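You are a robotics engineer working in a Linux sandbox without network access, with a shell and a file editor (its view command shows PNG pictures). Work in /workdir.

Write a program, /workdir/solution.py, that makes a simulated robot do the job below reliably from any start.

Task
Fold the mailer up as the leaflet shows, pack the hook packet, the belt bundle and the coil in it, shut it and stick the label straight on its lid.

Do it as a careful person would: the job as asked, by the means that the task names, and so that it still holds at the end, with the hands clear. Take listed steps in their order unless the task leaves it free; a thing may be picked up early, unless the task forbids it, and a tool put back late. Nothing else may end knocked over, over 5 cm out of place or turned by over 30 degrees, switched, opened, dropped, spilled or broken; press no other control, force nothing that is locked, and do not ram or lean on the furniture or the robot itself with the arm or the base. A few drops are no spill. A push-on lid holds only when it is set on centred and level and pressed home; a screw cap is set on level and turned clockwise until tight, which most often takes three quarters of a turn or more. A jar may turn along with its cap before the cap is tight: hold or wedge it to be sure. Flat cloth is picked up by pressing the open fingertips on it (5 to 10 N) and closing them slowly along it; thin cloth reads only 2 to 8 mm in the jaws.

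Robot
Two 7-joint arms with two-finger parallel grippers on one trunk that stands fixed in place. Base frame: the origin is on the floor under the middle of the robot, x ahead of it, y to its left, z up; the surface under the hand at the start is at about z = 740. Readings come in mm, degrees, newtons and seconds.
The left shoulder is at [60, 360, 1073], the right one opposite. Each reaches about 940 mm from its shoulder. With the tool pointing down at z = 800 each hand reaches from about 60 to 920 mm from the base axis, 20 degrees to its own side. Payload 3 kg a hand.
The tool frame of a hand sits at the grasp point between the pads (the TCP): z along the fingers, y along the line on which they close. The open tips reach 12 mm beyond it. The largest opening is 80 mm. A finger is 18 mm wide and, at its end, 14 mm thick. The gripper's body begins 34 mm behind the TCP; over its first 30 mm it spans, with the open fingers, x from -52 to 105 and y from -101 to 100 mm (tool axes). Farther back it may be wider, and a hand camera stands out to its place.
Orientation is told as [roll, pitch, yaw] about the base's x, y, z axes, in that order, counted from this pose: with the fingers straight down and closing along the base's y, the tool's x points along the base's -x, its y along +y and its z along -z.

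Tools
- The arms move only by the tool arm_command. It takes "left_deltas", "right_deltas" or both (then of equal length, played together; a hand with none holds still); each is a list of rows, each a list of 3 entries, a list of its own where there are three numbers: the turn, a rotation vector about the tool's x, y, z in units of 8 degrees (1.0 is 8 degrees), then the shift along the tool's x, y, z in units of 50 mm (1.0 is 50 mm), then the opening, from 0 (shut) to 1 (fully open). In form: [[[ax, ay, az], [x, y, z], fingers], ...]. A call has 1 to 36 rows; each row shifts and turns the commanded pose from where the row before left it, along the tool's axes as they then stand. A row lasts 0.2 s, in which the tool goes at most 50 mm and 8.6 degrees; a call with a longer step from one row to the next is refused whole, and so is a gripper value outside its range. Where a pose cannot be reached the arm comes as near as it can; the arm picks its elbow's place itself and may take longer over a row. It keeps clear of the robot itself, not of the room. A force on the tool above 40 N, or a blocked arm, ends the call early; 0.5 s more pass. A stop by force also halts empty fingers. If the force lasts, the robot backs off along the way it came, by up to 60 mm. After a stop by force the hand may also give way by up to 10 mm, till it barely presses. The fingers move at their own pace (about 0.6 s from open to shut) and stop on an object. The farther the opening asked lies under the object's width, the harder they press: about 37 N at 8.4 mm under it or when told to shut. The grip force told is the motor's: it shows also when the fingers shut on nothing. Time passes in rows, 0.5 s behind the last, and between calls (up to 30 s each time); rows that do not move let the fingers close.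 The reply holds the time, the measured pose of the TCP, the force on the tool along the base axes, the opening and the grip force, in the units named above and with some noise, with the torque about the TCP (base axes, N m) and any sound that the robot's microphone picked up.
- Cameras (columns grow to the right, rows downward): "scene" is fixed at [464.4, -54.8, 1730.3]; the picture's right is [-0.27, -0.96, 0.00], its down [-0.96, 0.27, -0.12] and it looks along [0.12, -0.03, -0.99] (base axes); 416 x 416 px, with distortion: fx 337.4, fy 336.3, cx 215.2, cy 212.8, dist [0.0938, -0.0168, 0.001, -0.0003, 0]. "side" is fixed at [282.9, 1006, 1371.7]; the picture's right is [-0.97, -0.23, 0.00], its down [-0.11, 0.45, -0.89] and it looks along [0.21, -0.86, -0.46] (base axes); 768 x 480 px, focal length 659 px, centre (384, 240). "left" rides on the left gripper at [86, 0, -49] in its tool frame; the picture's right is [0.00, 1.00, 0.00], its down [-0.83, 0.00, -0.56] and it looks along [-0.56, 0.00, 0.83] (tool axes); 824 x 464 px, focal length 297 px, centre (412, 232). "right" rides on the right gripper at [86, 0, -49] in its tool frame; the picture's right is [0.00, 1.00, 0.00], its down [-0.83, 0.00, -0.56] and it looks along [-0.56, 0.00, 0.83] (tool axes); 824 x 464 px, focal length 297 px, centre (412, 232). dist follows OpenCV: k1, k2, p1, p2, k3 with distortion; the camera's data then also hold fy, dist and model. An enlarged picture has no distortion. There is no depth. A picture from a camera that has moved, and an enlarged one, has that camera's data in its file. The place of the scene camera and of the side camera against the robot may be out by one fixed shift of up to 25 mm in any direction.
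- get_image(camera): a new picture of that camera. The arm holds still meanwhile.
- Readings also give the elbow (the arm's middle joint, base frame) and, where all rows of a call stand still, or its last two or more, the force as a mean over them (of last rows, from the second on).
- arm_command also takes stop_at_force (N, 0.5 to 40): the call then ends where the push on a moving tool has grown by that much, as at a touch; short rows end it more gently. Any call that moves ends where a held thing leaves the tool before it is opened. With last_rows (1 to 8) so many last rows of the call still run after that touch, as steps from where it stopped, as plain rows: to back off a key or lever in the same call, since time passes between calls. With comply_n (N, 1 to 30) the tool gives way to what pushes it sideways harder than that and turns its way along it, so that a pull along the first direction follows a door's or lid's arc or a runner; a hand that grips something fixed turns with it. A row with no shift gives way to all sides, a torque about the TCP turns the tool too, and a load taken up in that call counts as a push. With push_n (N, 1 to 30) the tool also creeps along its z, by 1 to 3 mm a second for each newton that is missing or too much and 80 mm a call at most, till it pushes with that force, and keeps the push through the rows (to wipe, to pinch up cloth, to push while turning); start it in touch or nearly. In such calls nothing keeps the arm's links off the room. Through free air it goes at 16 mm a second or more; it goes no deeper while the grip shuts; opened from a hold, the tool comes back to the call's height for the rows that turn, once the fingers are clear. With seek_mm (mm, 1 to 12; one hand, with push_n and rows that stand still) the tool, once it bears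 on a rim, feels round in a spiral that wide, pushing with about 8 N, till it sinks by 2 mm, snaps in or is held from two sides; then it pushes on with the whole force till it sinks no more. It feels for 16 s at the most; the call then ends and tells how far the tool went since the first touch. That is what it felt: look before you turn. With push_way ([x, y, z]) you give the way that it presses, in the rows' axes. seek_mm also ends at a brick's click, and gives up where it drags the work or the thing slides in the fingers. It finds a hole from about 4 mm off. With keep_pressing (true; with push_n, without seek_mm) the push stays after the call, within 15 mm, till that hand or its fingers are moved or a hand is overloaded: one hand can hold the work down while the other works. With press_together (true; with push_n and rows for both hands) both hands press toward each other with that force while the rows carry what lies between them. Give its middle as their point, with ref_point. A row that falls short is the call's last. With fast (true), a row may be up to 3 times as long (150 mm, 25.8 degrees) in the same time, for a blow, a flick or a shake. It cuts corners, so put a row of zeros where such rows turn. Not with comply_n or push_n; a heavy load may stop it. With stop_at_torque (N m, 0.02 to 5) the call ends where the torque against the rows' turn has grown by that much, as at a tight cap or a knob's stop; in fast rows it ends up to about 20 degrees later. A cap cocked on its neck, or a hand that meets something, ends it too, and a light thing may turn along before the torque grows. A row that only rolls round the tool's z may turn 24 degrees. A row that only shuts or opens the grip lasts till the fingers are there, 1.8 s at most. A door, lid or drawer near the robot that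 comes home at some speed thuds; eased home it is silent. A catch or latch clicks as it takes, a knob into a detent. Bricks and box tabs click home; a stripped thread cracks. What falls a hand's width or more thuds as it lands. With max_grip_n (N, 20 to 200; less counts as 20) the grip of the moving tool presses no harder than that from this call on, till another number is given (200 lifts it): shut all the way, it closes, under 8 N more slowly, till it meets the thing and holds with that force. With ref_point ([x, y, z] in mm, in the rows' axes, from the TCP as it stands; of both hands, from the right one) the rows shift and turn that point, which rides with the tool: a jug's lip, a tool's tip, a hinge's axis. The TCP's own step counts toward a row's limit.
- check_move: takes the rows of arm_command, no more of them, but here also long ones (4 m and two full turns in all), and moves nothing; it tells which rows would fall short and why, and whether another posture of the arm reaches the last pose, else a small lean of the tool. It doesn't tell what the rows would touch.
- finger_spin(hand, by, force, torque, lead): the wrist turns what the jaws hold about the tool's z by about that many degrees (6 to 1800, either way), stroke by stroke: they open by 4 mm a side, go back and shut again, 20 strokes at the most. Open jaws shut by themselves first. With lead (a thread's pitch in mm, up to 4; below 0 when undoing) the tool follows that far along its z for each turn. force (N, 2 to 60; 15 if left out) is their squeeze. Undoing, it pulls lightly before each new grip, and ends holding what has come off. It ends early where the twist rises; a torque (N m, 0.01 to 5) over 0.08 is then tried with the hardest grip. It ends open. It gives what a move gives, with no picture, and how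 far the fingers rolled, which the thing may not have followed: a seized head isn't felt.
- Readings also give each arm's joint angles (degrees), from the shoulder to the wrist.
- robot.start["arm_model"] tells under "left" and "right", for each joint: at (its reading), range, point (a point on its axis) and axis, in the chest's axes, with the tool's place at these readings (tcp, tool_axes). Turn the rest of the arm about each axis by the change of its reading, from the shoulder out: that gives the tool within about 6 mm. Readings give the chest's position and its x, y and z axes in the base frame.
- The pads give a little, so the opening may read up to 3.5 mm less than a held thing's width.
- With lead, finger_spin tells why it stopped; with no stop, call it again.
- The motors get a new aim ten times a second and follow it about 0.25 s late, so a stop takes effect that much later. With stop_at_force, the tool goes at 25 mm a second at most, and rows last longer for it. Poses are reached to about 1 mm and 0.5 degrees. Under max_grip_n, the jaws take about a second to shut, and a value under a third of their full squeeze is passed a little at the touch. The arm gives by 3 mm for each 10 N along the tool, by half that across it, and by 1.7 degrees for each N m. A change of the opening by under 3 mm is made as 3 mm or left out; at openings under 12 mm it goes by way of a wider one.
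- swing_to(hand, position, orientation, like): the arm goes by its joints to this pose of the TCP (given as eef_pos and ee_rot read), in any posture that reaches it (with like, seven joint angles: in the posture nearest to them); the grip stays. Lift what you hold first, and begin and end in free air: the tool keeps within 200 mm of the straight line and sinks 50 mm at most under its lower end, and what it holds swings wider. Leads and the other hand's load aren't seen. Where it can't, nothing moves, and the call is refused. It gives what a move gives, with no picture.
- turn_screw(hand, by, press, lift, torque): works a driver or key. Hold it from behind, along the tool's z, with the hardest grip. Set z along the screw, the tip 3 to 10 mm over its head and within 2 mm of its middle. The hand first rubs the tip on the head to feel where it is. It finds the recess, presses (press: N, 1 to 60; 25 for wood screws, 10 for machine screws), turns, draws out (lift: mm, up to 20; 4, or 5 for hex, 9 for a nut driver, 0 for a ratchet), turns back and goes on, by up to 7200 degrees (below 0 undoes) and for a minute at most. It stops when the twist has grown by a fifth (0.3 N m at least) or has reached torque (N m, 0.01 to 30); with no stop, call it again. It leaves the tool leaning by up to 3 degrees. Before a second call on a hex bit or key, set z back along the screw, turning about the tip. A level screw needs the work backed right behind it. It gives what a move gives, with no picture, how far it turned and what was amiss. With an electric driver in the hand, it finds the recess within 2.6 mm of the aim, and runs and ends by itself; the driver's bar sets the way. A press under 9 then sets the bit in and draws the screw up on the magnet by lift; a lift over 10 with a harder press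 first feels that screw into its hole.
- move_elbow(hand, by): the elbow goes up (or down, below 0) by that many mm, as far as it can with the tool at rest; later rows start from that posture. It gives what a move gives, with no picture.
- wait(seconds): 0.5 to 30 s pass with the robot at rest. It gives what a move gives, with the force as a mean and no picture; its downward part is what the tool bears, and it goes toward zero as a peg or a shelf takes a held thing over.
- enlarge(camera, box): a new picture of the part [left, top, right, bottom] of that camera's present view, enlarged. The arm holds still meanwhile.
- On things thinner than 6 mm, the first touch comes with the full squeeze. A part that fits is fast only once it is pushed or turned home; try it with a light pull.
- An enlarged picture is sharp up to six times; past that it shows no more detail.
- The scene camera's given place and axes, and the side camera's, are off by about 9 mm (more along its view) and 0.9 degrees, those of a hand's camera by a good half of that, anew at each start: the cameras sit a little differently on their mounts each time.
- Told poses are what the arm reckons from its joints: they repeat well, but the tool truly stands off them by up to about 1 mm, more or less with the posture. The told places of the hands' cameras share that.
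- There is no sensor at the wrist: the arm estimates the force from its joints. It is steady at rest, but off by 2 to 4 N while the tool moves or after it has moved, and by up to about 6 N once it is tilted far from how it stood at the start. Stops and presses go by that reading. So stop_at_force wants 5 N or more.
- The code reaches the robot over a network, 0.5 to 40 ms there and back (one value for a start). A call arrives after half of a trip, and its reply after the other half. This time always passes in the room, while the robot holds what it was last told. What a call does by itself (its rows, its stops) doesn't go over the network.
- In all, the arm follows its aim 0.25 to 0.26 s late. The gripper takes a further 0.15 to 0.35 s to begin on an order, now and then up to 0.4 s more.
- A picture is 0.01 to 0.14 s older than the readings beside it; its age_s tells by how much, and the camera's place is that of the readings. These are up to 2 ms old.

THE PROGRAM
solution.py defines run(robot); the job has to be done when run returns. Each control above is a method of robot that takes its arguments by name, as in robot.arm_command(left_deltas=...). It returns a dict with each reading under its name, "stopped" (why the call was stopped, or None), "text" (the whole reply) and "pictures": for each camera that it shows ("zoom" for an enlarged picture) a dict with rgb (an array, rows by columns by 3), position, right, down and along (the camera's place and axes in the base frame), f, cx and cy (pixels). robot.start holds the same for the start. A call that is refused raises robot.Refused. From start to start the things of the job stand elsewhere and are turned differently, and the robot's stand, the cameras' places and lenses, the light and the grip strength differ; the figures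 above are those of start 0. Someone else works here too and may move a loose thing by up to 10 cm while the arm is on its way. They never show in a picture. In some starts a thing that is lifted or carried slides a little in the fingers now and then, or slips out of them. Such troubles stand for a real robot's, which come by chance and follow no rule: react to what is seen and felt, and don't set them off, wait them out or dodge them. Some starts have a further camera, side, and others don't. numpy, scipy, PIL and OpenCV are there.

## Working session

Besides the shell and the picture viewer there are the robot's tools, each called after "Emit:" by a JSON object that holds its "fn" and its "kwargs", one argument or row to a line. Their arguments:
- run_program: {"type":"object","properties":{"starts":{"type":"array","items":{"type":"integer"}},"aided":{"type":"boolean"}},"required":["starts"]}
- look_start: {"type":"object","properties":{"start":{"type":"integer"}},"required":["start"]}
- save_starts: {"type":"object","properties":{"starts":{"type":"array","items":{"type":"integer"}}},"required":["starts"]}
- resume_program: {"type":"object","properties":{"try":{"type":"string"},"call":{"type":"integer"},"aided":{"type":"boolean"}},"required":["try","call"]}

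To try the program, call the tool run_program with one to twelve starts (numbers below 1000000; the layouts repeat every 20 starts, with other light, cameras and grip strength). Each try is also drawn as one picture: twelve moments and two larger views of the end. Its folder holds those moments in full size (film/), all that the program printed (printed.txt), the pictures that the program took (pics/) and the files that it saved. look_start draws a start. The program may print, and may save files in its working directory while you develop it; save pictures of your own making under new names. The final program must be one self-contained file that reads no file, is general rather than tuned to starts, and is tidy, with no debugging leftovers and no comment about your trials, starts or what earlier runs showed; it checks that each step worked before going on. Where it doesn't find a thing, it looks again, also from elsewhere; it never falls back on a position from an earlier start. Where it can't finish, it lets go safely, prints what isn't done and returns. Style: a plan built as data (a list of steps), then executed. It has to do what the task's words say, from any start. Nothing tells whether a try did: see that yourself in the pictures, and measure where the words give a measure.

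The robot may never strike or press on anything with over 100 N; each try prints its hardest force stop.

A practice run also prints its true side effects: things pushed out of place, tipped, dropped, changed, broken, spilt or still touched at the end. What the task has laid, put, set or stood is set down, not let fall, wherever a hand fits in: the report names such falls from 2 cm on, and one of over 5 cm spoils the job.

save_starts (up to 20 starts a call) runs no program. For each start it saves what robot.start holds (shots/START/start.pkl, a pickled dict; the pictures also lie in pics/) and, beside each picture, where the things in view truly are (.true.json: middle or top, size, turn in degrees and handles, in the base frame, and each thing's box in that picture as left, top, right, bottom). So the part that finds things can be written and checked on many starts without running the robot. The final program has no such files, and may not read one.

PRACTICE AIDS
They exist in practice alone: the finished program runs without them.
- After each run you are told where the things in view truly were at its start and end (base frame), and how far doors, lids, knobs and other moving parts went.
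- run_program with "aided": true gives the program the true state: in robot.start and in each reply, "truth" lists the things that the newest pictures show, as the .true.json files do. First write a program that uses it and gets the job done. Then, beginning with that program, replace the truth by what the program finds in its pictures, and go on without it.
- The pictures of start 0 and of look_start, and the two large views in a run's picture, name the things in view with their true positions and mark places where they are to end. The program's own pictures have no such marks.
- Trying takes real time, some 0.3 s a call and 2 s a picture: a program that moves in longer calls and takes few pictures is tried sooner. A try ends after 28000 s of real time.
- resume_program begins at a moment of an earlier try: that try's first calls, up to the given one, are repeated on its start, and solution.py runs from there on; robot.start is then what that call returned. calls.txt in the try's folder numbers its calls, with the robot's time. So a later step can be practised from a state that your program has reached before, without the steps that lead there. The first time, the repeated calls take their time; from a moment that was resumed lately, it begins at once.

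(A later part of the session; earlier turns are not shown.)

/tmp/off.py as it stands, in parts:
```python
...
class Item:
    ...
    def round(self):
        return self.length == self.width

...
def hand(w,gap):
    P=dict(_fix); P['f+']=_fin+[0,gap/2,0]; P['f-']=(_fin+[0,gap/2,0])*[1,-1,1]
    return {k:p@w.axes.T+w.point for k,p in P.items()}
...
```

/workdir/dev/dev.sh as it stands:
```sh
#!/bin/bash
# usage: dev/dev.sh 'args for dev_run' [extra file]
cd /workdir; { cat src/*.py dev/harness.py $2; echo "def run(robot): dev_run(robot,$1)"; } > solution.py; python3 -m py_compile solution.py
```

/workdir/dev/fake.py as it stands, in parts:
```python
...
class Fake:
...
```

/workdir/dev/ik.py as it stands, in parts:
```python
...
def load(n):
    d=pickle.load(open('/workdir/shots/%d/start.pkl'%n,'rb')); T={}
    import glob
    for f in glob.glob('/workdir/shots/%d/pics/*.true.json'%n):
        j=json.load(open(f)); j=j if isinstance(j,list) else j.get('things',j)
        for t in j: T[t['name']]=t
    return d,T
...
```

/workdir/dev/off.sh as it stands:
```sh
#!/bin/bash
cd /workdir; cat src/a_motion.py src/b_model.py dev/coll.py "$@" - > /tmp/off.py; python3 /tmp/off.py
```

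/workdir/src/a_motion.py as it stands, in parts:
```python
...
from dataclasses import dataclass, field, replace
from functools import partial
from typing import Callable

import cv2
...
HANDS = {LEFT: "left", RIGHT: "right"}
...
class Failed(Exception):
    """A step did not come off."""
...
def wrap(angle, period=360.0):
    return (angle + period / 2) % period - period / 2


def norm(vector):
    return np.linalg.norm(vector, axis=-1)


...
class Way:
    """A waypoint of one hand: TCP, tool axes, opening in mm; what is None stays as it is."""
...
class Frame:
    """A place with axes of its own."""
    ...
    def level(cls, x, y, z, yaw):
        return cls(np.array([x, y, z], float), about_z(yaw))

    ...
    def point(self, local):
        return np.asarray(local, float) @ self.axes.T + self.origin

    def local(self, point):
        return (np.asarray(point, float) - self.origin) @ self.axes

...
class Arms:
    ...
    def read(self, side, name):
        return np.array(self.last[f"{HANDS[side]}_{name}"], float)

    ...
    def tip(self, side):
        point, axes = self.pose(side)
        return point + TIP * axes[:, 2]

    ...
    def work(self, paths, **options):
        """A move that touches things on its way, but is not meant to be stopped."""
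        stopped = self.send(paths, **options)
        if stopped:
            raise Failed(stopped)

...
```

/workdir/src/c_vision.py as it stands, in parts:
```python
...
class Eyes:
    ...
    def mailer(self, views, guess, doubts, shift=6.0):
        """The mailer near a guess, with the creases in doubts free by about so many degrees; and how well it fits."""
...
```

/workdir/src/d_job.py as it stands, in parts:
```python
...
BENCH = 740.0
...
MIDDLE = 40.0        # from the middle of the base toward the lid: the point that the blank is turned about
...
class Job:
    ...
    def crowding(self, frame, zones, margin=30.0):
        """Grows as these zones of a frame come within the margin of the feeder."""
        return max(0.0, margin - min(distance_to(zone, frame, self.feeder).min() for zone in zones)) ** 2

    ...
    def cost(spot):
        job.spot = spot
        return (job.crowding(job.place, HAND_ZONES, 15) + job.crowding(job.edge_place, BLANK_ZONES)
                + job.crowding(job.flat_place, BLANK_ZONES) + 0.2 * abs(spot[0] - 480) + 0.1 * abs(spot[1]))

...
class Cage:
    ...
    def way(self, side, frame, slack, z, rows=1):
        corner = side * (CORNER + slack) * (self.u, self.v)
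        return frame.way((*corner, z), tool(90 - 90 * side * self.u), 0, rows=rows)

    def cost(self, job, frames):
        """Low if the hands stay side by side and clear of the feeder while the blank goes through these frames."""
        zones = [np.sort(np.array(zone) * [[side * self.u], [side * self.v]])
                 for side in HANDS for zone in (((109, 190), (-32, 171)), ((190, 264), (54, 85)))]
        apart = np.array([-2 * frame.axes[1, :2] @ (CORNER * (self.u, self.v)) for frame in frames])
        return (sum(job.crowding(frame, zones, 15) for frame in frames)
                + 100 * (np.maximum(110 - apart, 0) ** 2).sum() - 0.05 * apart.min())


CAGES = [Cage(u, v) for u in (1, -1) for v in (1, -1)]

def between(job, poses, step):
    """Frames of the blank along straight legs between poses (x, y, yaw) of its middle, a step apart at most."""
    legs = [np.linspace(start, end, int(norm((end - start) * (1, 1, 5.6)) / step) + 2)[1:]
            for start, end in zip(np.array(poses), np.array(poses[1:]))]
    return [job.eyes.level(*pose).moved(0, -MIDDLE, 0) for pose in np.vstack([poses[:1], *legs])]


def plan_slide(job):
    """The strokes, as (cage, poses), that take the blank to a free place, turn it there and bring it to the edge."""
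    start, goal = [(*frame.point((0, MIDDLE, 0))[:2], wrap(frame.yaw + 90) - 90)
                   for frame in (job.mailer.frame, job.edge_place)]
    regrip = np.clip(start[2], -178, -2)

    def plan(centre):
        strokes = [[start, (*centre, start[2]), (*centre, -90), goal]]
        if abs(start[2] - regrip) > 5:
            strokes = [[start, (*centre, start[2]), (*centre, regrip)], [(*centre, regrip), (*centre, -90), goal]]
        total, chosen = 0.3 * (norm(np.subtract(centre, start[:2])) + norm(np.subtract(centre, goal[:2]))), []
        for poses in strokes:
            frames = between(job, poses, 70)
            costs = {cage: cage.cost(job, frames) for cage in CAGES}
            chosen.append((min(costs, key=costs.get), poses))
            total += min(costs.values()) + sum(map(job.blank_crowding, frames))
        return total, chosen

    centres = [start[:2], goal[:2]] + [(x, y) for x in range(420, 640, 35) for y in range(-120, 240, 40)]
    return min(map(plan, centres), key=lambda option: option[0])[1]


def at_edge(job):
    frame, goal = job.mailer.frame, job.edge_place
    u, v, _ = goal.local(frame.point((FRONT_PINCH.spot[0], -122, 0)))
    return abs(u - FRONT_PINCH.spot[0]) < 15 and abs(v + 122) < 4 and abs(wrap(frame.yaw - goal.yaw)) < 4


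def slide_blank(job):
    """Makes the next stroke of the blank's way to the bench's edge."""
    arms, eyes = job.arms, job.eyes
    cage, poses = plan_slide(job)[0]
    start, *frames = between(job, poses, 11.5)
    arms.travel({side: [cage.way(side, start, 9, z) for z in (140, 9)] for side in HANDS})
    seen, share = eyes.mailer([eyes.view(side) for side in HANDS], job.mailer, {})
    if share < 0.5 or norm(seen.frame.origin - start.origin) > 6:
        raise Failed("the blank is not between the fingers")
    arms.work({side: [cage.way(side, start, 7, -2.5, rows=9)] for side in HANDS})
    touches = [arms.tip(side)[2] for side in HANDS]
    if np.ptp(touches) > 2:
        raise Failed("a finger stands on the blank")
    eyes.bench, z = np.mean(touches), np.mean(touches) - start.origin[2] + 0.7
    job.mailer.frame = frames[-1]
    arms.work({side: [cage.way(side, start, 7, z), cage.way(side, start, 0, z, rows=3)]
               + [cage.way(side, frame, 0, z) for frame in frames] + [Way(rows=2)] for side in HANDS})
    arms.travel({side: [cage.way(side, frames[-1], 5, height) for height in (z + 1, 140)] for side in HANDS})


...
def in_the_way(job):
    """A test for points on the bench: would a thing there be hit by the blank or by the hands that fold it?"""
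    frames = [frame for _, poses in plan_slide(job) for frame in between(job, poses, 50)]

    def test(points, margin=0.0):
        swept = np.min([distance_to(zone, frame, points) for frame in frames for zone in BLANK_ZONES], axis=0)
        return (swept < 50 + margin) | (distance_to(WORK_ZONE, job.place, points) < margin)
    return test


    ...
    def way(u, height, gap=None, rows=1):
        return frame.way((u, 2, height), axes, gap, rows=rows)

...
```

View /workdir/dev/t.png

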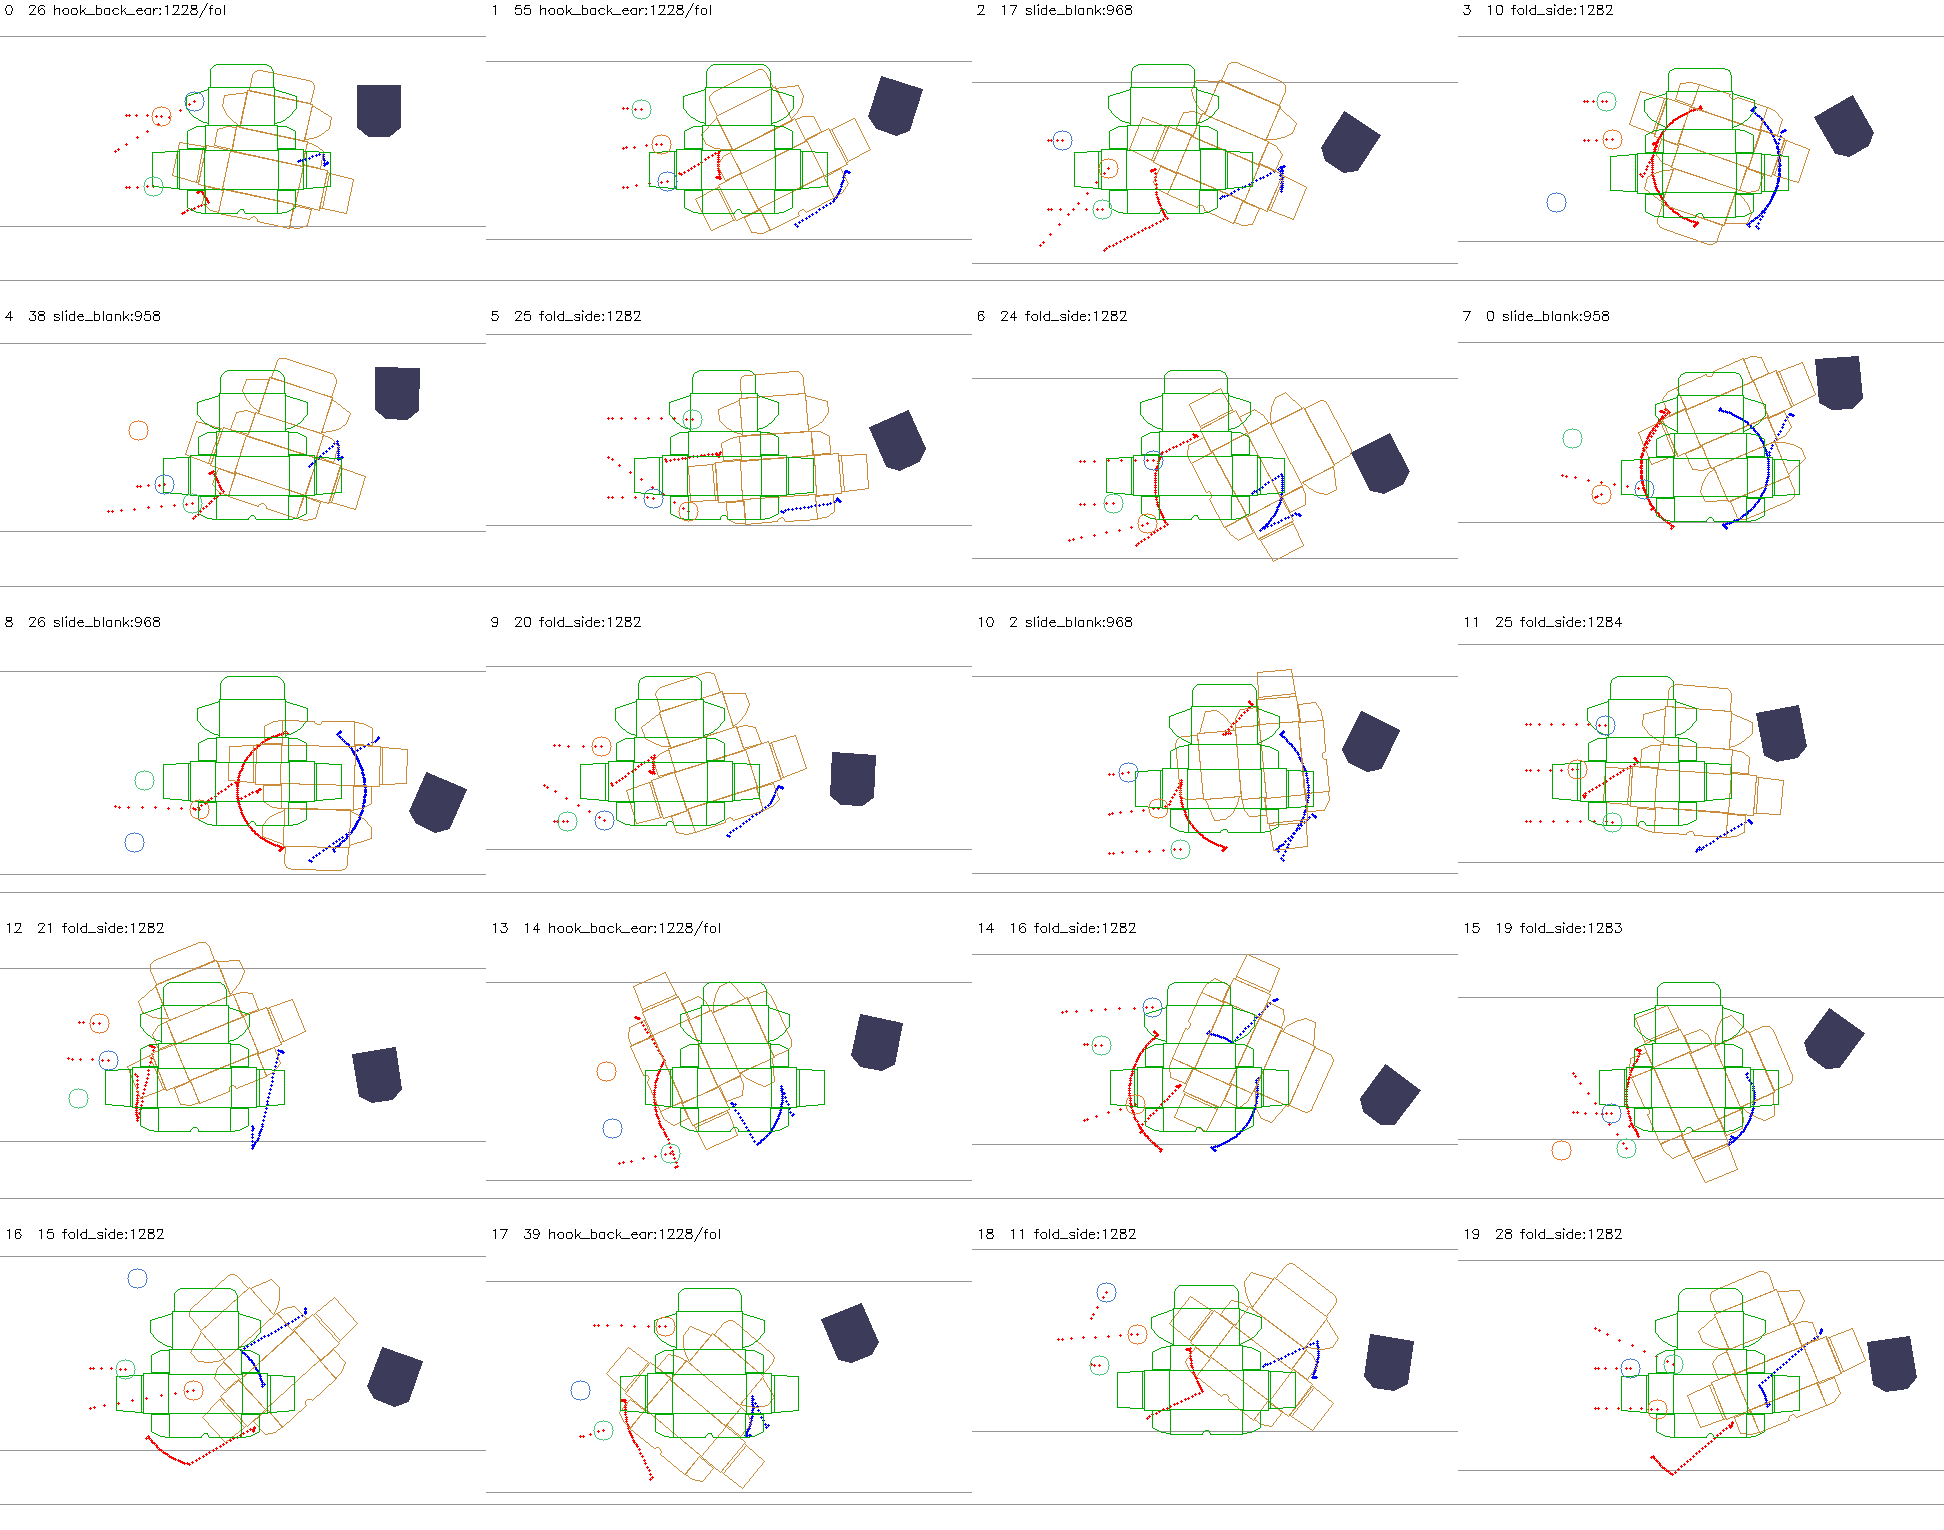

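```bash
cd /workdir; python3 - <<'E'
p='src/d_job.py'; s=open(p).read()
a=s.index('def plan_slide'); b=s.index('def at_edge')
s=s[:a]+'''def plan_slide(job):
    """The legs, as (cage, start, end), that take the blank to a free place, turn it there and bring it to the edge."""
    start, goal = [(*frame.point((0, MIDDLE, 0))[:2], wrap(frame.yaw + 90) - 90)
                   for frame in (job.mailer.frame, job.edge_place)]

    def plan(centre):
        poses = [start, (*centre, start[2]), (*centre, np.clip(start[2], -178, -2)), (*centre, -90), goal]
        legs = [leg for leg in zip(poses, poses[1:]) if norm(np.subtract(*leg)) > 4] or [(start, goal)]
        frames = [between(job, leg, 60) for leg in legs]
        costs = [{cage: cage.cost(job, stretch) for cage in CAGES} for stretch in frames]
        total, cages = min(((sum(map(dict.get, costs, cages)) + 100 * len(list(groupby(cages))), cages)
                            for cages in product(CAGES, repeat=len(legs))), key=lambda option: option[0])
        total += sum(map(job.blank_crowding, sum(frames, []))) + 0.3 * norm(np.diff(poses, axis=0)[:, :2]).sum()
        return total, [(cage, *leg) for cage, leg in zip(cages, legs)]

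    centres = [(x, y) for x in np.arange(max(goal[0], 440), 640, 40) for y in range(-120, 240, 40)]
    return min(map(plan, [start[:2], goal[:2]] + centres), key=lambda option: option[0])[1]


'''+s[b:]
s=s.replace('''    cage, poses = plan_slide(job)[0]
    start, *frames = between(job, poses, 11.5)
''','''    cage, legs = next(groupby(plan_slide(job), key=lambda leg: leg[0]))
    start = job.mailer.frame
    frames = between(job, [pose_of(start)] + [end for *_, end in legs], 11.5)
''')
s=s.replace('''    start, goal = [(*frame.point((0, MIDDLE, 0))[:2], wrap(frame.yaw + 90) - 90)
                   for frame in (job.mailer.frame, job.edge_place)]
''','''    start, goal = pose_of(job.mailer.frame), pose_of(job.edge_place)
''')
s=s.replace('''def between(job, poses, step):
    """Frames of the blank along straight legs between poses (x, y, yaw) of its middle, a step apart at most."""''','''def pose_of(frame):
    """The x and y of the blank's middle, and its yaw within half a turn of facing the robot."""
    return (*frame.point((0, MIDDLE, 0))[:2], wrap(frame.yaw + 90) - 90)


def between(job, poses, step):
    """Frames of the blank along straight legs between poses, a step apart at most."""''')
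s=s.replace('''    arms.work({side: [cage.way(side, start, 7, -2.5, rows=9)] for side in HANDS})
    touches = [arms.tip(side)[2] for side in HANDS]
    if np.ptp(touches) > 2:
        raise Failed("a finger stands on the blank")
    eyes.bench, z = np.mean(touches), np.mean(touches) - start.origin[2] + 0.7
''','''    arms.work({side: [cage.way(side, start, 7, BENCH - 2.5 - start.origin[2], rows=9)] for side in HANDS})
    touch = max(arms.tip(side)[2] for side in HANDS)
    if touch > BENCH + 2.2:
        raise Failed("a finger stands on the blank")
    eyes.bench, z = touch, touch - frames[0].origin[2] + 0.7
''')
s=s.replace('''    arms.work({side: [cage.way(side, start, 7, z), cage.way(side, start, 0, z, rows=3)]
''','''    arms.work({side: [cage.way(side, frames[0], 7, z), cage.way(side, frames[0], 0, z, rows=3)]
''')
s=s.replace('''        return (sum(job.crowding(frame, zones, 15) for frame in frames)
                + 100 * (np.maximum(110 - apart, 0) ** 2).sum() - 0.05 * apart.min())''','''        return (sum(3 * job.crowding(frame, zones, 25) for frame in frames)
                + 100 * (np.maximum(110 - apart, 0) ** 2).sum() + 0.02 * (350 - apart.min()))''')
s=s.replace("frames = [frame for _, poses in plan_slide(job) for frame in between(job, poses, 50)]","frames = [frame for _, *leg in plan_slide(job) for frame in between(job, leg, 50)]")
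open(p,'w').write(s)
p='src/a_motion.py'; s=open(p).read()
s=s.replace("from functools import partial\n","from functools import partial\nfrom itertools import groupby, product\n")
open(p,'w').write(s)
E
dev/dev.sh 'last=2'; time python3 dev/fake.py 3 7 8 10 14 6 | grep -v ^ok; cat > /tmp/x.py <<'E'
import pickle
exec(open('/workdir/dev/fake.py').read().split("if __name__")[0])
for n in (3,7,8,10,14,6):
    rows=pickle.load(open('/tmp/fake/rows%d.pkl'%n,'rb')); T=Fake(n).T; Lb=Frame.level(*T['label']['centre'][:2],740.4,T['label']['yaw']); worst=(99,'')
    for k,r in enumerate(rows):
        if r[2]=='right' and r[3][2]<950:
            Q=Lb.local(np.vstack([v[::23] for v in hand(Way(r[3],r[4]),r[5]).values()]))
            worst=min(worst,(round(norm(np.maximum(np.maximum([-60,-45,0]-Q,Q-[60,97,76]),0)).min()),r[1]))
    print(n,worst,[ (round(r[6][1]),r[6][0][:2].round().tolist()) for r,q in zip(rows,rows[1:]) if r[2]=='left' and r[3][2]>900 and q[3][2]<=900 and 'slide' in r[0]])
E
dev/off.sh /tmp/x.py </dev/null
```

```text
3 robot time 89 spot (np.int64(470), 30)
7 robot time 102 spot (np.int64(475), 0)
8 robot time 82 spot (np.int64(480), 0)
10 robot time 88 spot (np.int64(460), 0)
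14 robot time 103 spot (np.int64(480), 70)
6 robot time 83 spot (np.int64(480), 80)
3 (12, 'slide_blank:965') [(71, [570.0, -25.0]), (-2, [479.0, -40.0]), (-2, [479.0, -40.0])]
7 (26, 'slide_blank:965') [(113, [653.0, -46.0]), (113, [538.0, 16.0]), (-178, [500.0, 40.0]), (-178, [500.0, 40.0])]
8 (33, 'slide_blank:971') [(89, [526.0, -182.0]), (-2, [479.0, -160.0]), (-2, [479.0, -160.0])]
10 (33, 'slide_blank:971') [(5, [541.0, -161.0])]
14 (99, '') [(156, [604.0, -7.0]), (-178, [470.0, 110.0]), (-178, [470.0, 110.0])]
6 (91, 'slide_blank:971') [(-152, [482.0, -62.0])]
real	0m42.644s
user	0m42.281s
sys	0m0.430s
```

```bash
cd /workdir; ls; wc -l src/*.py dev/*.py; cat src/a_motion.py
```

```text
__pycache__
dev
pics
runs
shots
solution.py
src
start0
   302 src/a_motion.py
   169 src/b_model.py
   290 src/c_vision.py
   324 src/d_job.py
   341 src/e_steps.py
    63 src/f_plan.py
    33 dev/coll.py
    25 dev/e1.py
    21 dev/e2.py
    33 dev/e3.py
    70 dev/e4.py
    57 dev/e5.py
    22 dev/e6.py
    50 dev/fake.py
    19 dev/geo.py
    93 dev/harness.py
    26 dev/ik.py
    95 dev/lib0.py
    15 dev/lib1.py
    52 dev/lib2.py
    17 dev/m.py
    21 dev/plans.py
    19 dev/rec.py
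    12 dev/rect.py
    18 dev/tile.py
    11 dev/top.py
    12 dev/vis.py
  2210 total
"""Folds a die-cut mailer, packs three things in it, shuts it and labels it."""
from contextlib import suppress
from dataclasses import dataclass, field, replace
from functools import partial
from itertools import groupby, product
from typing import Callable

import cv2
import numpy as np
from scipy.optimize import least_squares
from scipy.spatial.transform import Rotation

LEFT, RIGHT = -1, 1
HANDS = {LEFT: "left", RIGHT: "right"}
UP = np.array([0.0, 0.0, 1.0])
TIP = 12.0           # the fingertips reach this far beyond the TCP
OPEN = 80.0          # largest opening
NEAR, FAR = -1, 1
CAMERA, CAMERA_AXIS = np.array([86.0, 0.0, -49.0]), np.array([-0.56, 0.0, 0.83])
TOOL_DOWN = np.diag([-1.0, 1.0, -1.0])
CAMERA_MIDDLE = {LEFT: 125.0, RIGHT: 235.0}   # middle of the wrist's range, as the heading of the hand's camera
UPRIGHT = [0, -10, 0, 135, 0, 55, -45]        # joint angles of an arm with its elbow up


class Failed(Exception):
    """A step did not come off."""


# ---------------------------------------------------------------- geometry

def turn(vector):
    """The rotation matrix of a rotation vector in degrees."""
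    return Rotation.from_rotvec(np.asarray(vector, float), degrees=True).as_matrix()


def turn_of(matrix):
    return Rotation.from_matrix(matrix).as_rotvec(degrees=True)


def about_x(angle):
    return turn([angle, 0, 0])


def about_y(angle):
    return turn([0, angle, 0])


def about_z(angle):
    return turn([0, 0, angle])


def ray(angle):
    return np.array([np.cos(np.radians(angle)), np.sin(np.radians(angle))])


def heading(vector):
    return np.degrees(np.arctan2(vector[1], vector[0]))


def wrap(angle, period=360.0):
    return (angle + period / 2) % period - period / 2


def norm(vector):
    return np.linalg.norm(vector, axis=-1)


def tool(camera, lean=0.0, toward=0.0):
    """Tool axes: fingers down, the camera standing out at one heading, the hand's top leaning toward another."""
    return turn([*(lean * ray(toward + 90)), 0]) @ about_z(camera + 180) @ TOOL_DOWN


def split_tool(axes, side):
    """Tool axes as [lean about x, lean about y, camera heading], the heading within that wrist's range."""
    normal = np.cross(UP, -axes[:, 2])
    lean = normal / max(norm(normal), 1e-9) * np.degrees(np.arctan2(norm(normal), -axes[2, 2]))
    camera = heading((turn(lean).T @ axes)[:, 0])
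    return np.array([*lean[:2], CAMERA_MIDDLE[side] + wrap(camera - CAMERA_MIDDLE[side])])


def join_tool(parts):
    return turn([*parts[:2], 0]) @ tool(parts[2])


@dataclass
class Way:
    """A waypoint of one hand: TCP, tool axes, opening in mm; what is None stays as it is."""
    point: np.ndarray = None
    axes: np.ndarray = None
    gap: float = None
    rows: int = 1

    def back(self, distance):
        """This waypoint drawn back along the fingers."""
        return replace(self, point=self.point - distance * self.axes[:, 2])


@dataclass
class Frame:
    """A place with axes of its own."""
    origin: np.ndarray
    axes: np.ndarray

    @classmethod
    def level(cls, x, y, z, yaw):
        return cls(np.array([x, y, z], float), about_z(yaw))

    @property
    def yaw(self):
        return heading(self.axes[:, 0])

    def point(self, local):
        return np.asarray(local, float) @ self.axes.T + self.origin

    def local(self, point):
        return (np.asarray(point, float) - self.origin) @ self.axes

    def moved(self, *shift):
        return Frame(self.point(shift), self.axes)

    def turned(self, rotation, pivot):
        """This frame after a rotation about a point, both told in its own axes."""
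        return Frame(self.point(np.subtract(pivot, rotation @ pivot)), self.axes @ rotation)

    def way(self, local, axes, gap=None, at=(0, 0, TIP), rows=1):
        """The waypoint that brings the tool's point `at` to a place in this frame."""
        axes = self.axes @ axes
        return Way(self.point(local) - axes @ np.asarray(at, float), axes, gap, rows)

    def carrying(self, way, goal, rows=1):
        """Where a waypoint that rides with this frame comes when the frame moves to a goal."""
        return goal.way(self.local(way.point), self.axes.T @ way.axes, at=(0, 0, 0), rows=rows)


def lookout(frame, target, camera, tilt, distance):
    """The waypoint from which the hand's camera, tilted off the vertical toward a heading, looks at a target."""
    return frame.way(target, tool(camera, 34 - tilt, camera + 180), OPEN, at=CAMERA + distance * CAMERA_AXIS)


def finger_way(frame, finger, local, axes, gap, up=0.0, rows=1):
    """Places the inner face of the finger on the side -1 or 1 of the frame's second axis, `up` above its tip."""
    return frame.way(local, axes, gap, at=(0, finger * np.sign(axes[1, 1]) * gap / 2, TIP - up), rows=rows)


# ---------------------------------------------------------------- arms

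def eased(length, top, gentle):
    """Shares of a stretch for its rows: short steps at both ends, none over `top`."""
    count = 1
    while True:
        rank = np.minimum(np.arange(count) + 1.4, np.arange(count)[::-1] + 1.0)
        steps = np.minimum(top, gentle * rank ** 1.2)
        if steps.sum() >= length:
            return np.cumsum(steps) / steps.sum()
        count += 1


class Arms:
    """Moves the hands through waypoints given in the base frame."""

    def __init__(self, robot):
        self.robot = robot
        self.last = dict(robot.start)
        self.aim = {side: self.pose(side) for side in HANDS}
        self.gap = {side: min(OPEN, self.width(side)) for side in HANDS}
        self.clicks = 0

    def note(self, reply):
        self.last.update(reply)
        self.clicks += sum(line.count("click") for line in reply["text"].splitlines() if line.startswith("heard"))
        return reply

    def read(self, side, name):
        return np.array(self.last[f"{HANDS[side]}_{name}"], float)

    def pose(self, side):
        axes = Rotation.from_euler("xyz", self.read(side, "ee_rot"), degrees=True).as_matrix()
        return self.read(side, "eef_pos"), axes @ TOOL_DOWN

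    def tip(self, side):
        point, axes = self.pose(side)
        return point + TIP * axes[:, 2]

    def width(self, side):
        return float(self.read(side, "width"))

    def miss(self, side):
        """How far the hand stands from its aim, in mm; a degree counts as a millimetre."""
        (point, axes), (aim, aim_axes) = self.pose(side), self.aim[side]
        return max(norm(point - aim), norm(turn_of(axes.T @ aim_axes)))

    def poses(self, paths):
        """The (TCP, axes, opening) of each row for each hand; the hands reach their n-th waypoints together."""
        now = {side: (*self.aim[side], self.gap[side]) for side in paths}
        rows = {side: [] for side in paths}
        for index in range(max(map(len, paths.values()))):
            legs, length, least = {}, 0.0, 1
            for side, path in paths.items():
                way = path[index] if index < len(path) else Way()
                point, axes, gap = now[side]
                now[side] = tuple(old if new is None else new
                                  for old, new in zip(now[side], (way.point, way.axes, way.gap)))
                parts = split_tool(axes, side)
                change = split_tool(now[side][1], side) - parts
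                legs[side] = (point, now[side][0] - point, parts, change)
                length = max(length, norm(legs[side][1]), 5.6 * np.hypot(norm(change[:2]), change[2]))
                least = max(least, way.rows)
            shares = eased(length, 40.0, 12.0)
            if len(shares) < least:
                shares = np.arange(1, least + 1) / least
            for side, (point, shift, parts, change) in legs.items():
                rows[side] += [(point + k * shift, join_tool(parts + k * change), now[side][2]) for k in shares]
        return rows

    def send(self, paths, **options):
        """Plays the paths; gives the reason if a call was stopped."""
        rows = self.poses(paths)
        for first in range(0, len(next(iter(rows.values()))), 36):
            deltas = {}
            for side in rows:
                deltas[f"{HANDS[side]}_deltas"] = listed = []
                for point, axes, gap in rows[side][first:first + 36]:
                    before, before_axes = self.aim[side]
                    listed.append([(turn_of(before_axes.T @ axes) / 8).tolist(),
                                   (before_axes.T @ (point - before) / 50).tolist(),
                                   float(np.clip(gap / OPEN, 0, 1))])
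                    self.aim[side], self.gap[side] = (point, axes), gap
            stopped = self.note(self.robot.arm_command(**deltas, **options))["stopped"]
            if stopped or "push_n" in options:
                for side in rows:
                    self.aim[side] = self.pose(side)
            if stopped:
                return stopped
        return None

    def work(self, paths, **options):
        """A move that touches things on its way, but is not meant to be stopped."""
        stopped = self.send(paths, **options)
        if stopped:
            raise Failed(stopped)

    def travel(self, paths):
        """A move that ends in free air, where the hands have to arrive."""
        self.work(paths)
        goals = {side: Way(*self.aim[side]) for side in paths}
        for attempt in range(3):
            late = [side for side in paths if self.miss(side) > 1.5]
            if not late:
                return
            if attempt:
                self.aim.update({side: self.pose(side) for side in late})
            self.work({side: [goals[side], Way()] for side in late})
        if any(self.miss(side) > 4 for side in paths):
            raise Failed("a hand did not get where it was sent")

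    def press(self, side, force, keep=True):
        """Presses along the fingers, starting from just above the surface."""
        self.work({side: [Way(rows=6)]}, push_n=force, keep_pressing=keep)

    def bear_down(self, side, give=5.5):
        """Lowers a hand until its arm gives by so many mm, at about 3 N each; returns the pose in which it rests."""
        for _ in range(4):
            point = self.aim[side][0]
            missing = give - (self.pose(side)[0] - point)[2]
            if missing < 1:
                break
            self.work({side: [Way(point - missing * UP, rows=4)]})
        return Way(self.aim[side][0] + give * UP, self.aim[side][1])

    def take(self, side, way):
        """Comes in along the fingers and shuts them on card."""
        self.travel({side: [way.back(80), way]})
        self.work({side: [Way(gap=20, rows=3), Way(gap=0, rows=5)]})
        self.check_grip(side)

    def check_grip(self, side):
        if self.width(side) < 1.2:
            raise Failed("there is no card in the fingers")

    def leave(self, side, gap=30, distance=70):
        """Opens the fingers and draws them back."""
        self.send({side: [Way(gap=gap, rows=4)]})
        self.travel({side: [Way(*self.aim[side]).back(distance)]})

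    def straighten(self, side):
        """Brings an arm that has wound itself up back to its upright posture, the hand staying where it is."""
        joints = self.read(side, "joint angles")
        if abs(joints[2]) > 35 or abs(joints[4]) > 60 or joints[5] < 0:
            point, axes = self.aim[side]
            angles = Rotation.from_matrix(axes @ TOOL_DOWN).as_euler("xyz", degrees=True)
            with suppress(self.robot.Refused):
                self.note(self.robot.swing_to(hand=HANDS[side], position=point.tolist(),
                                              orientation=angles.tolist(), like=UPRIGHT))
                self.aim[side] = self.pose(side)

    def wait(self, seconds):
        self.note(self.robot.wait(seconds=seconds))

    def picture(self, camera, box=None):
        if box is None:
            return self.note(self.robot.get_image(camera=camera))["pictures"][camera]
        return self.note(self.robot.enlarge(camera=camera, box=[int(v) for v in box]))["pictures"]["zoom"]
```

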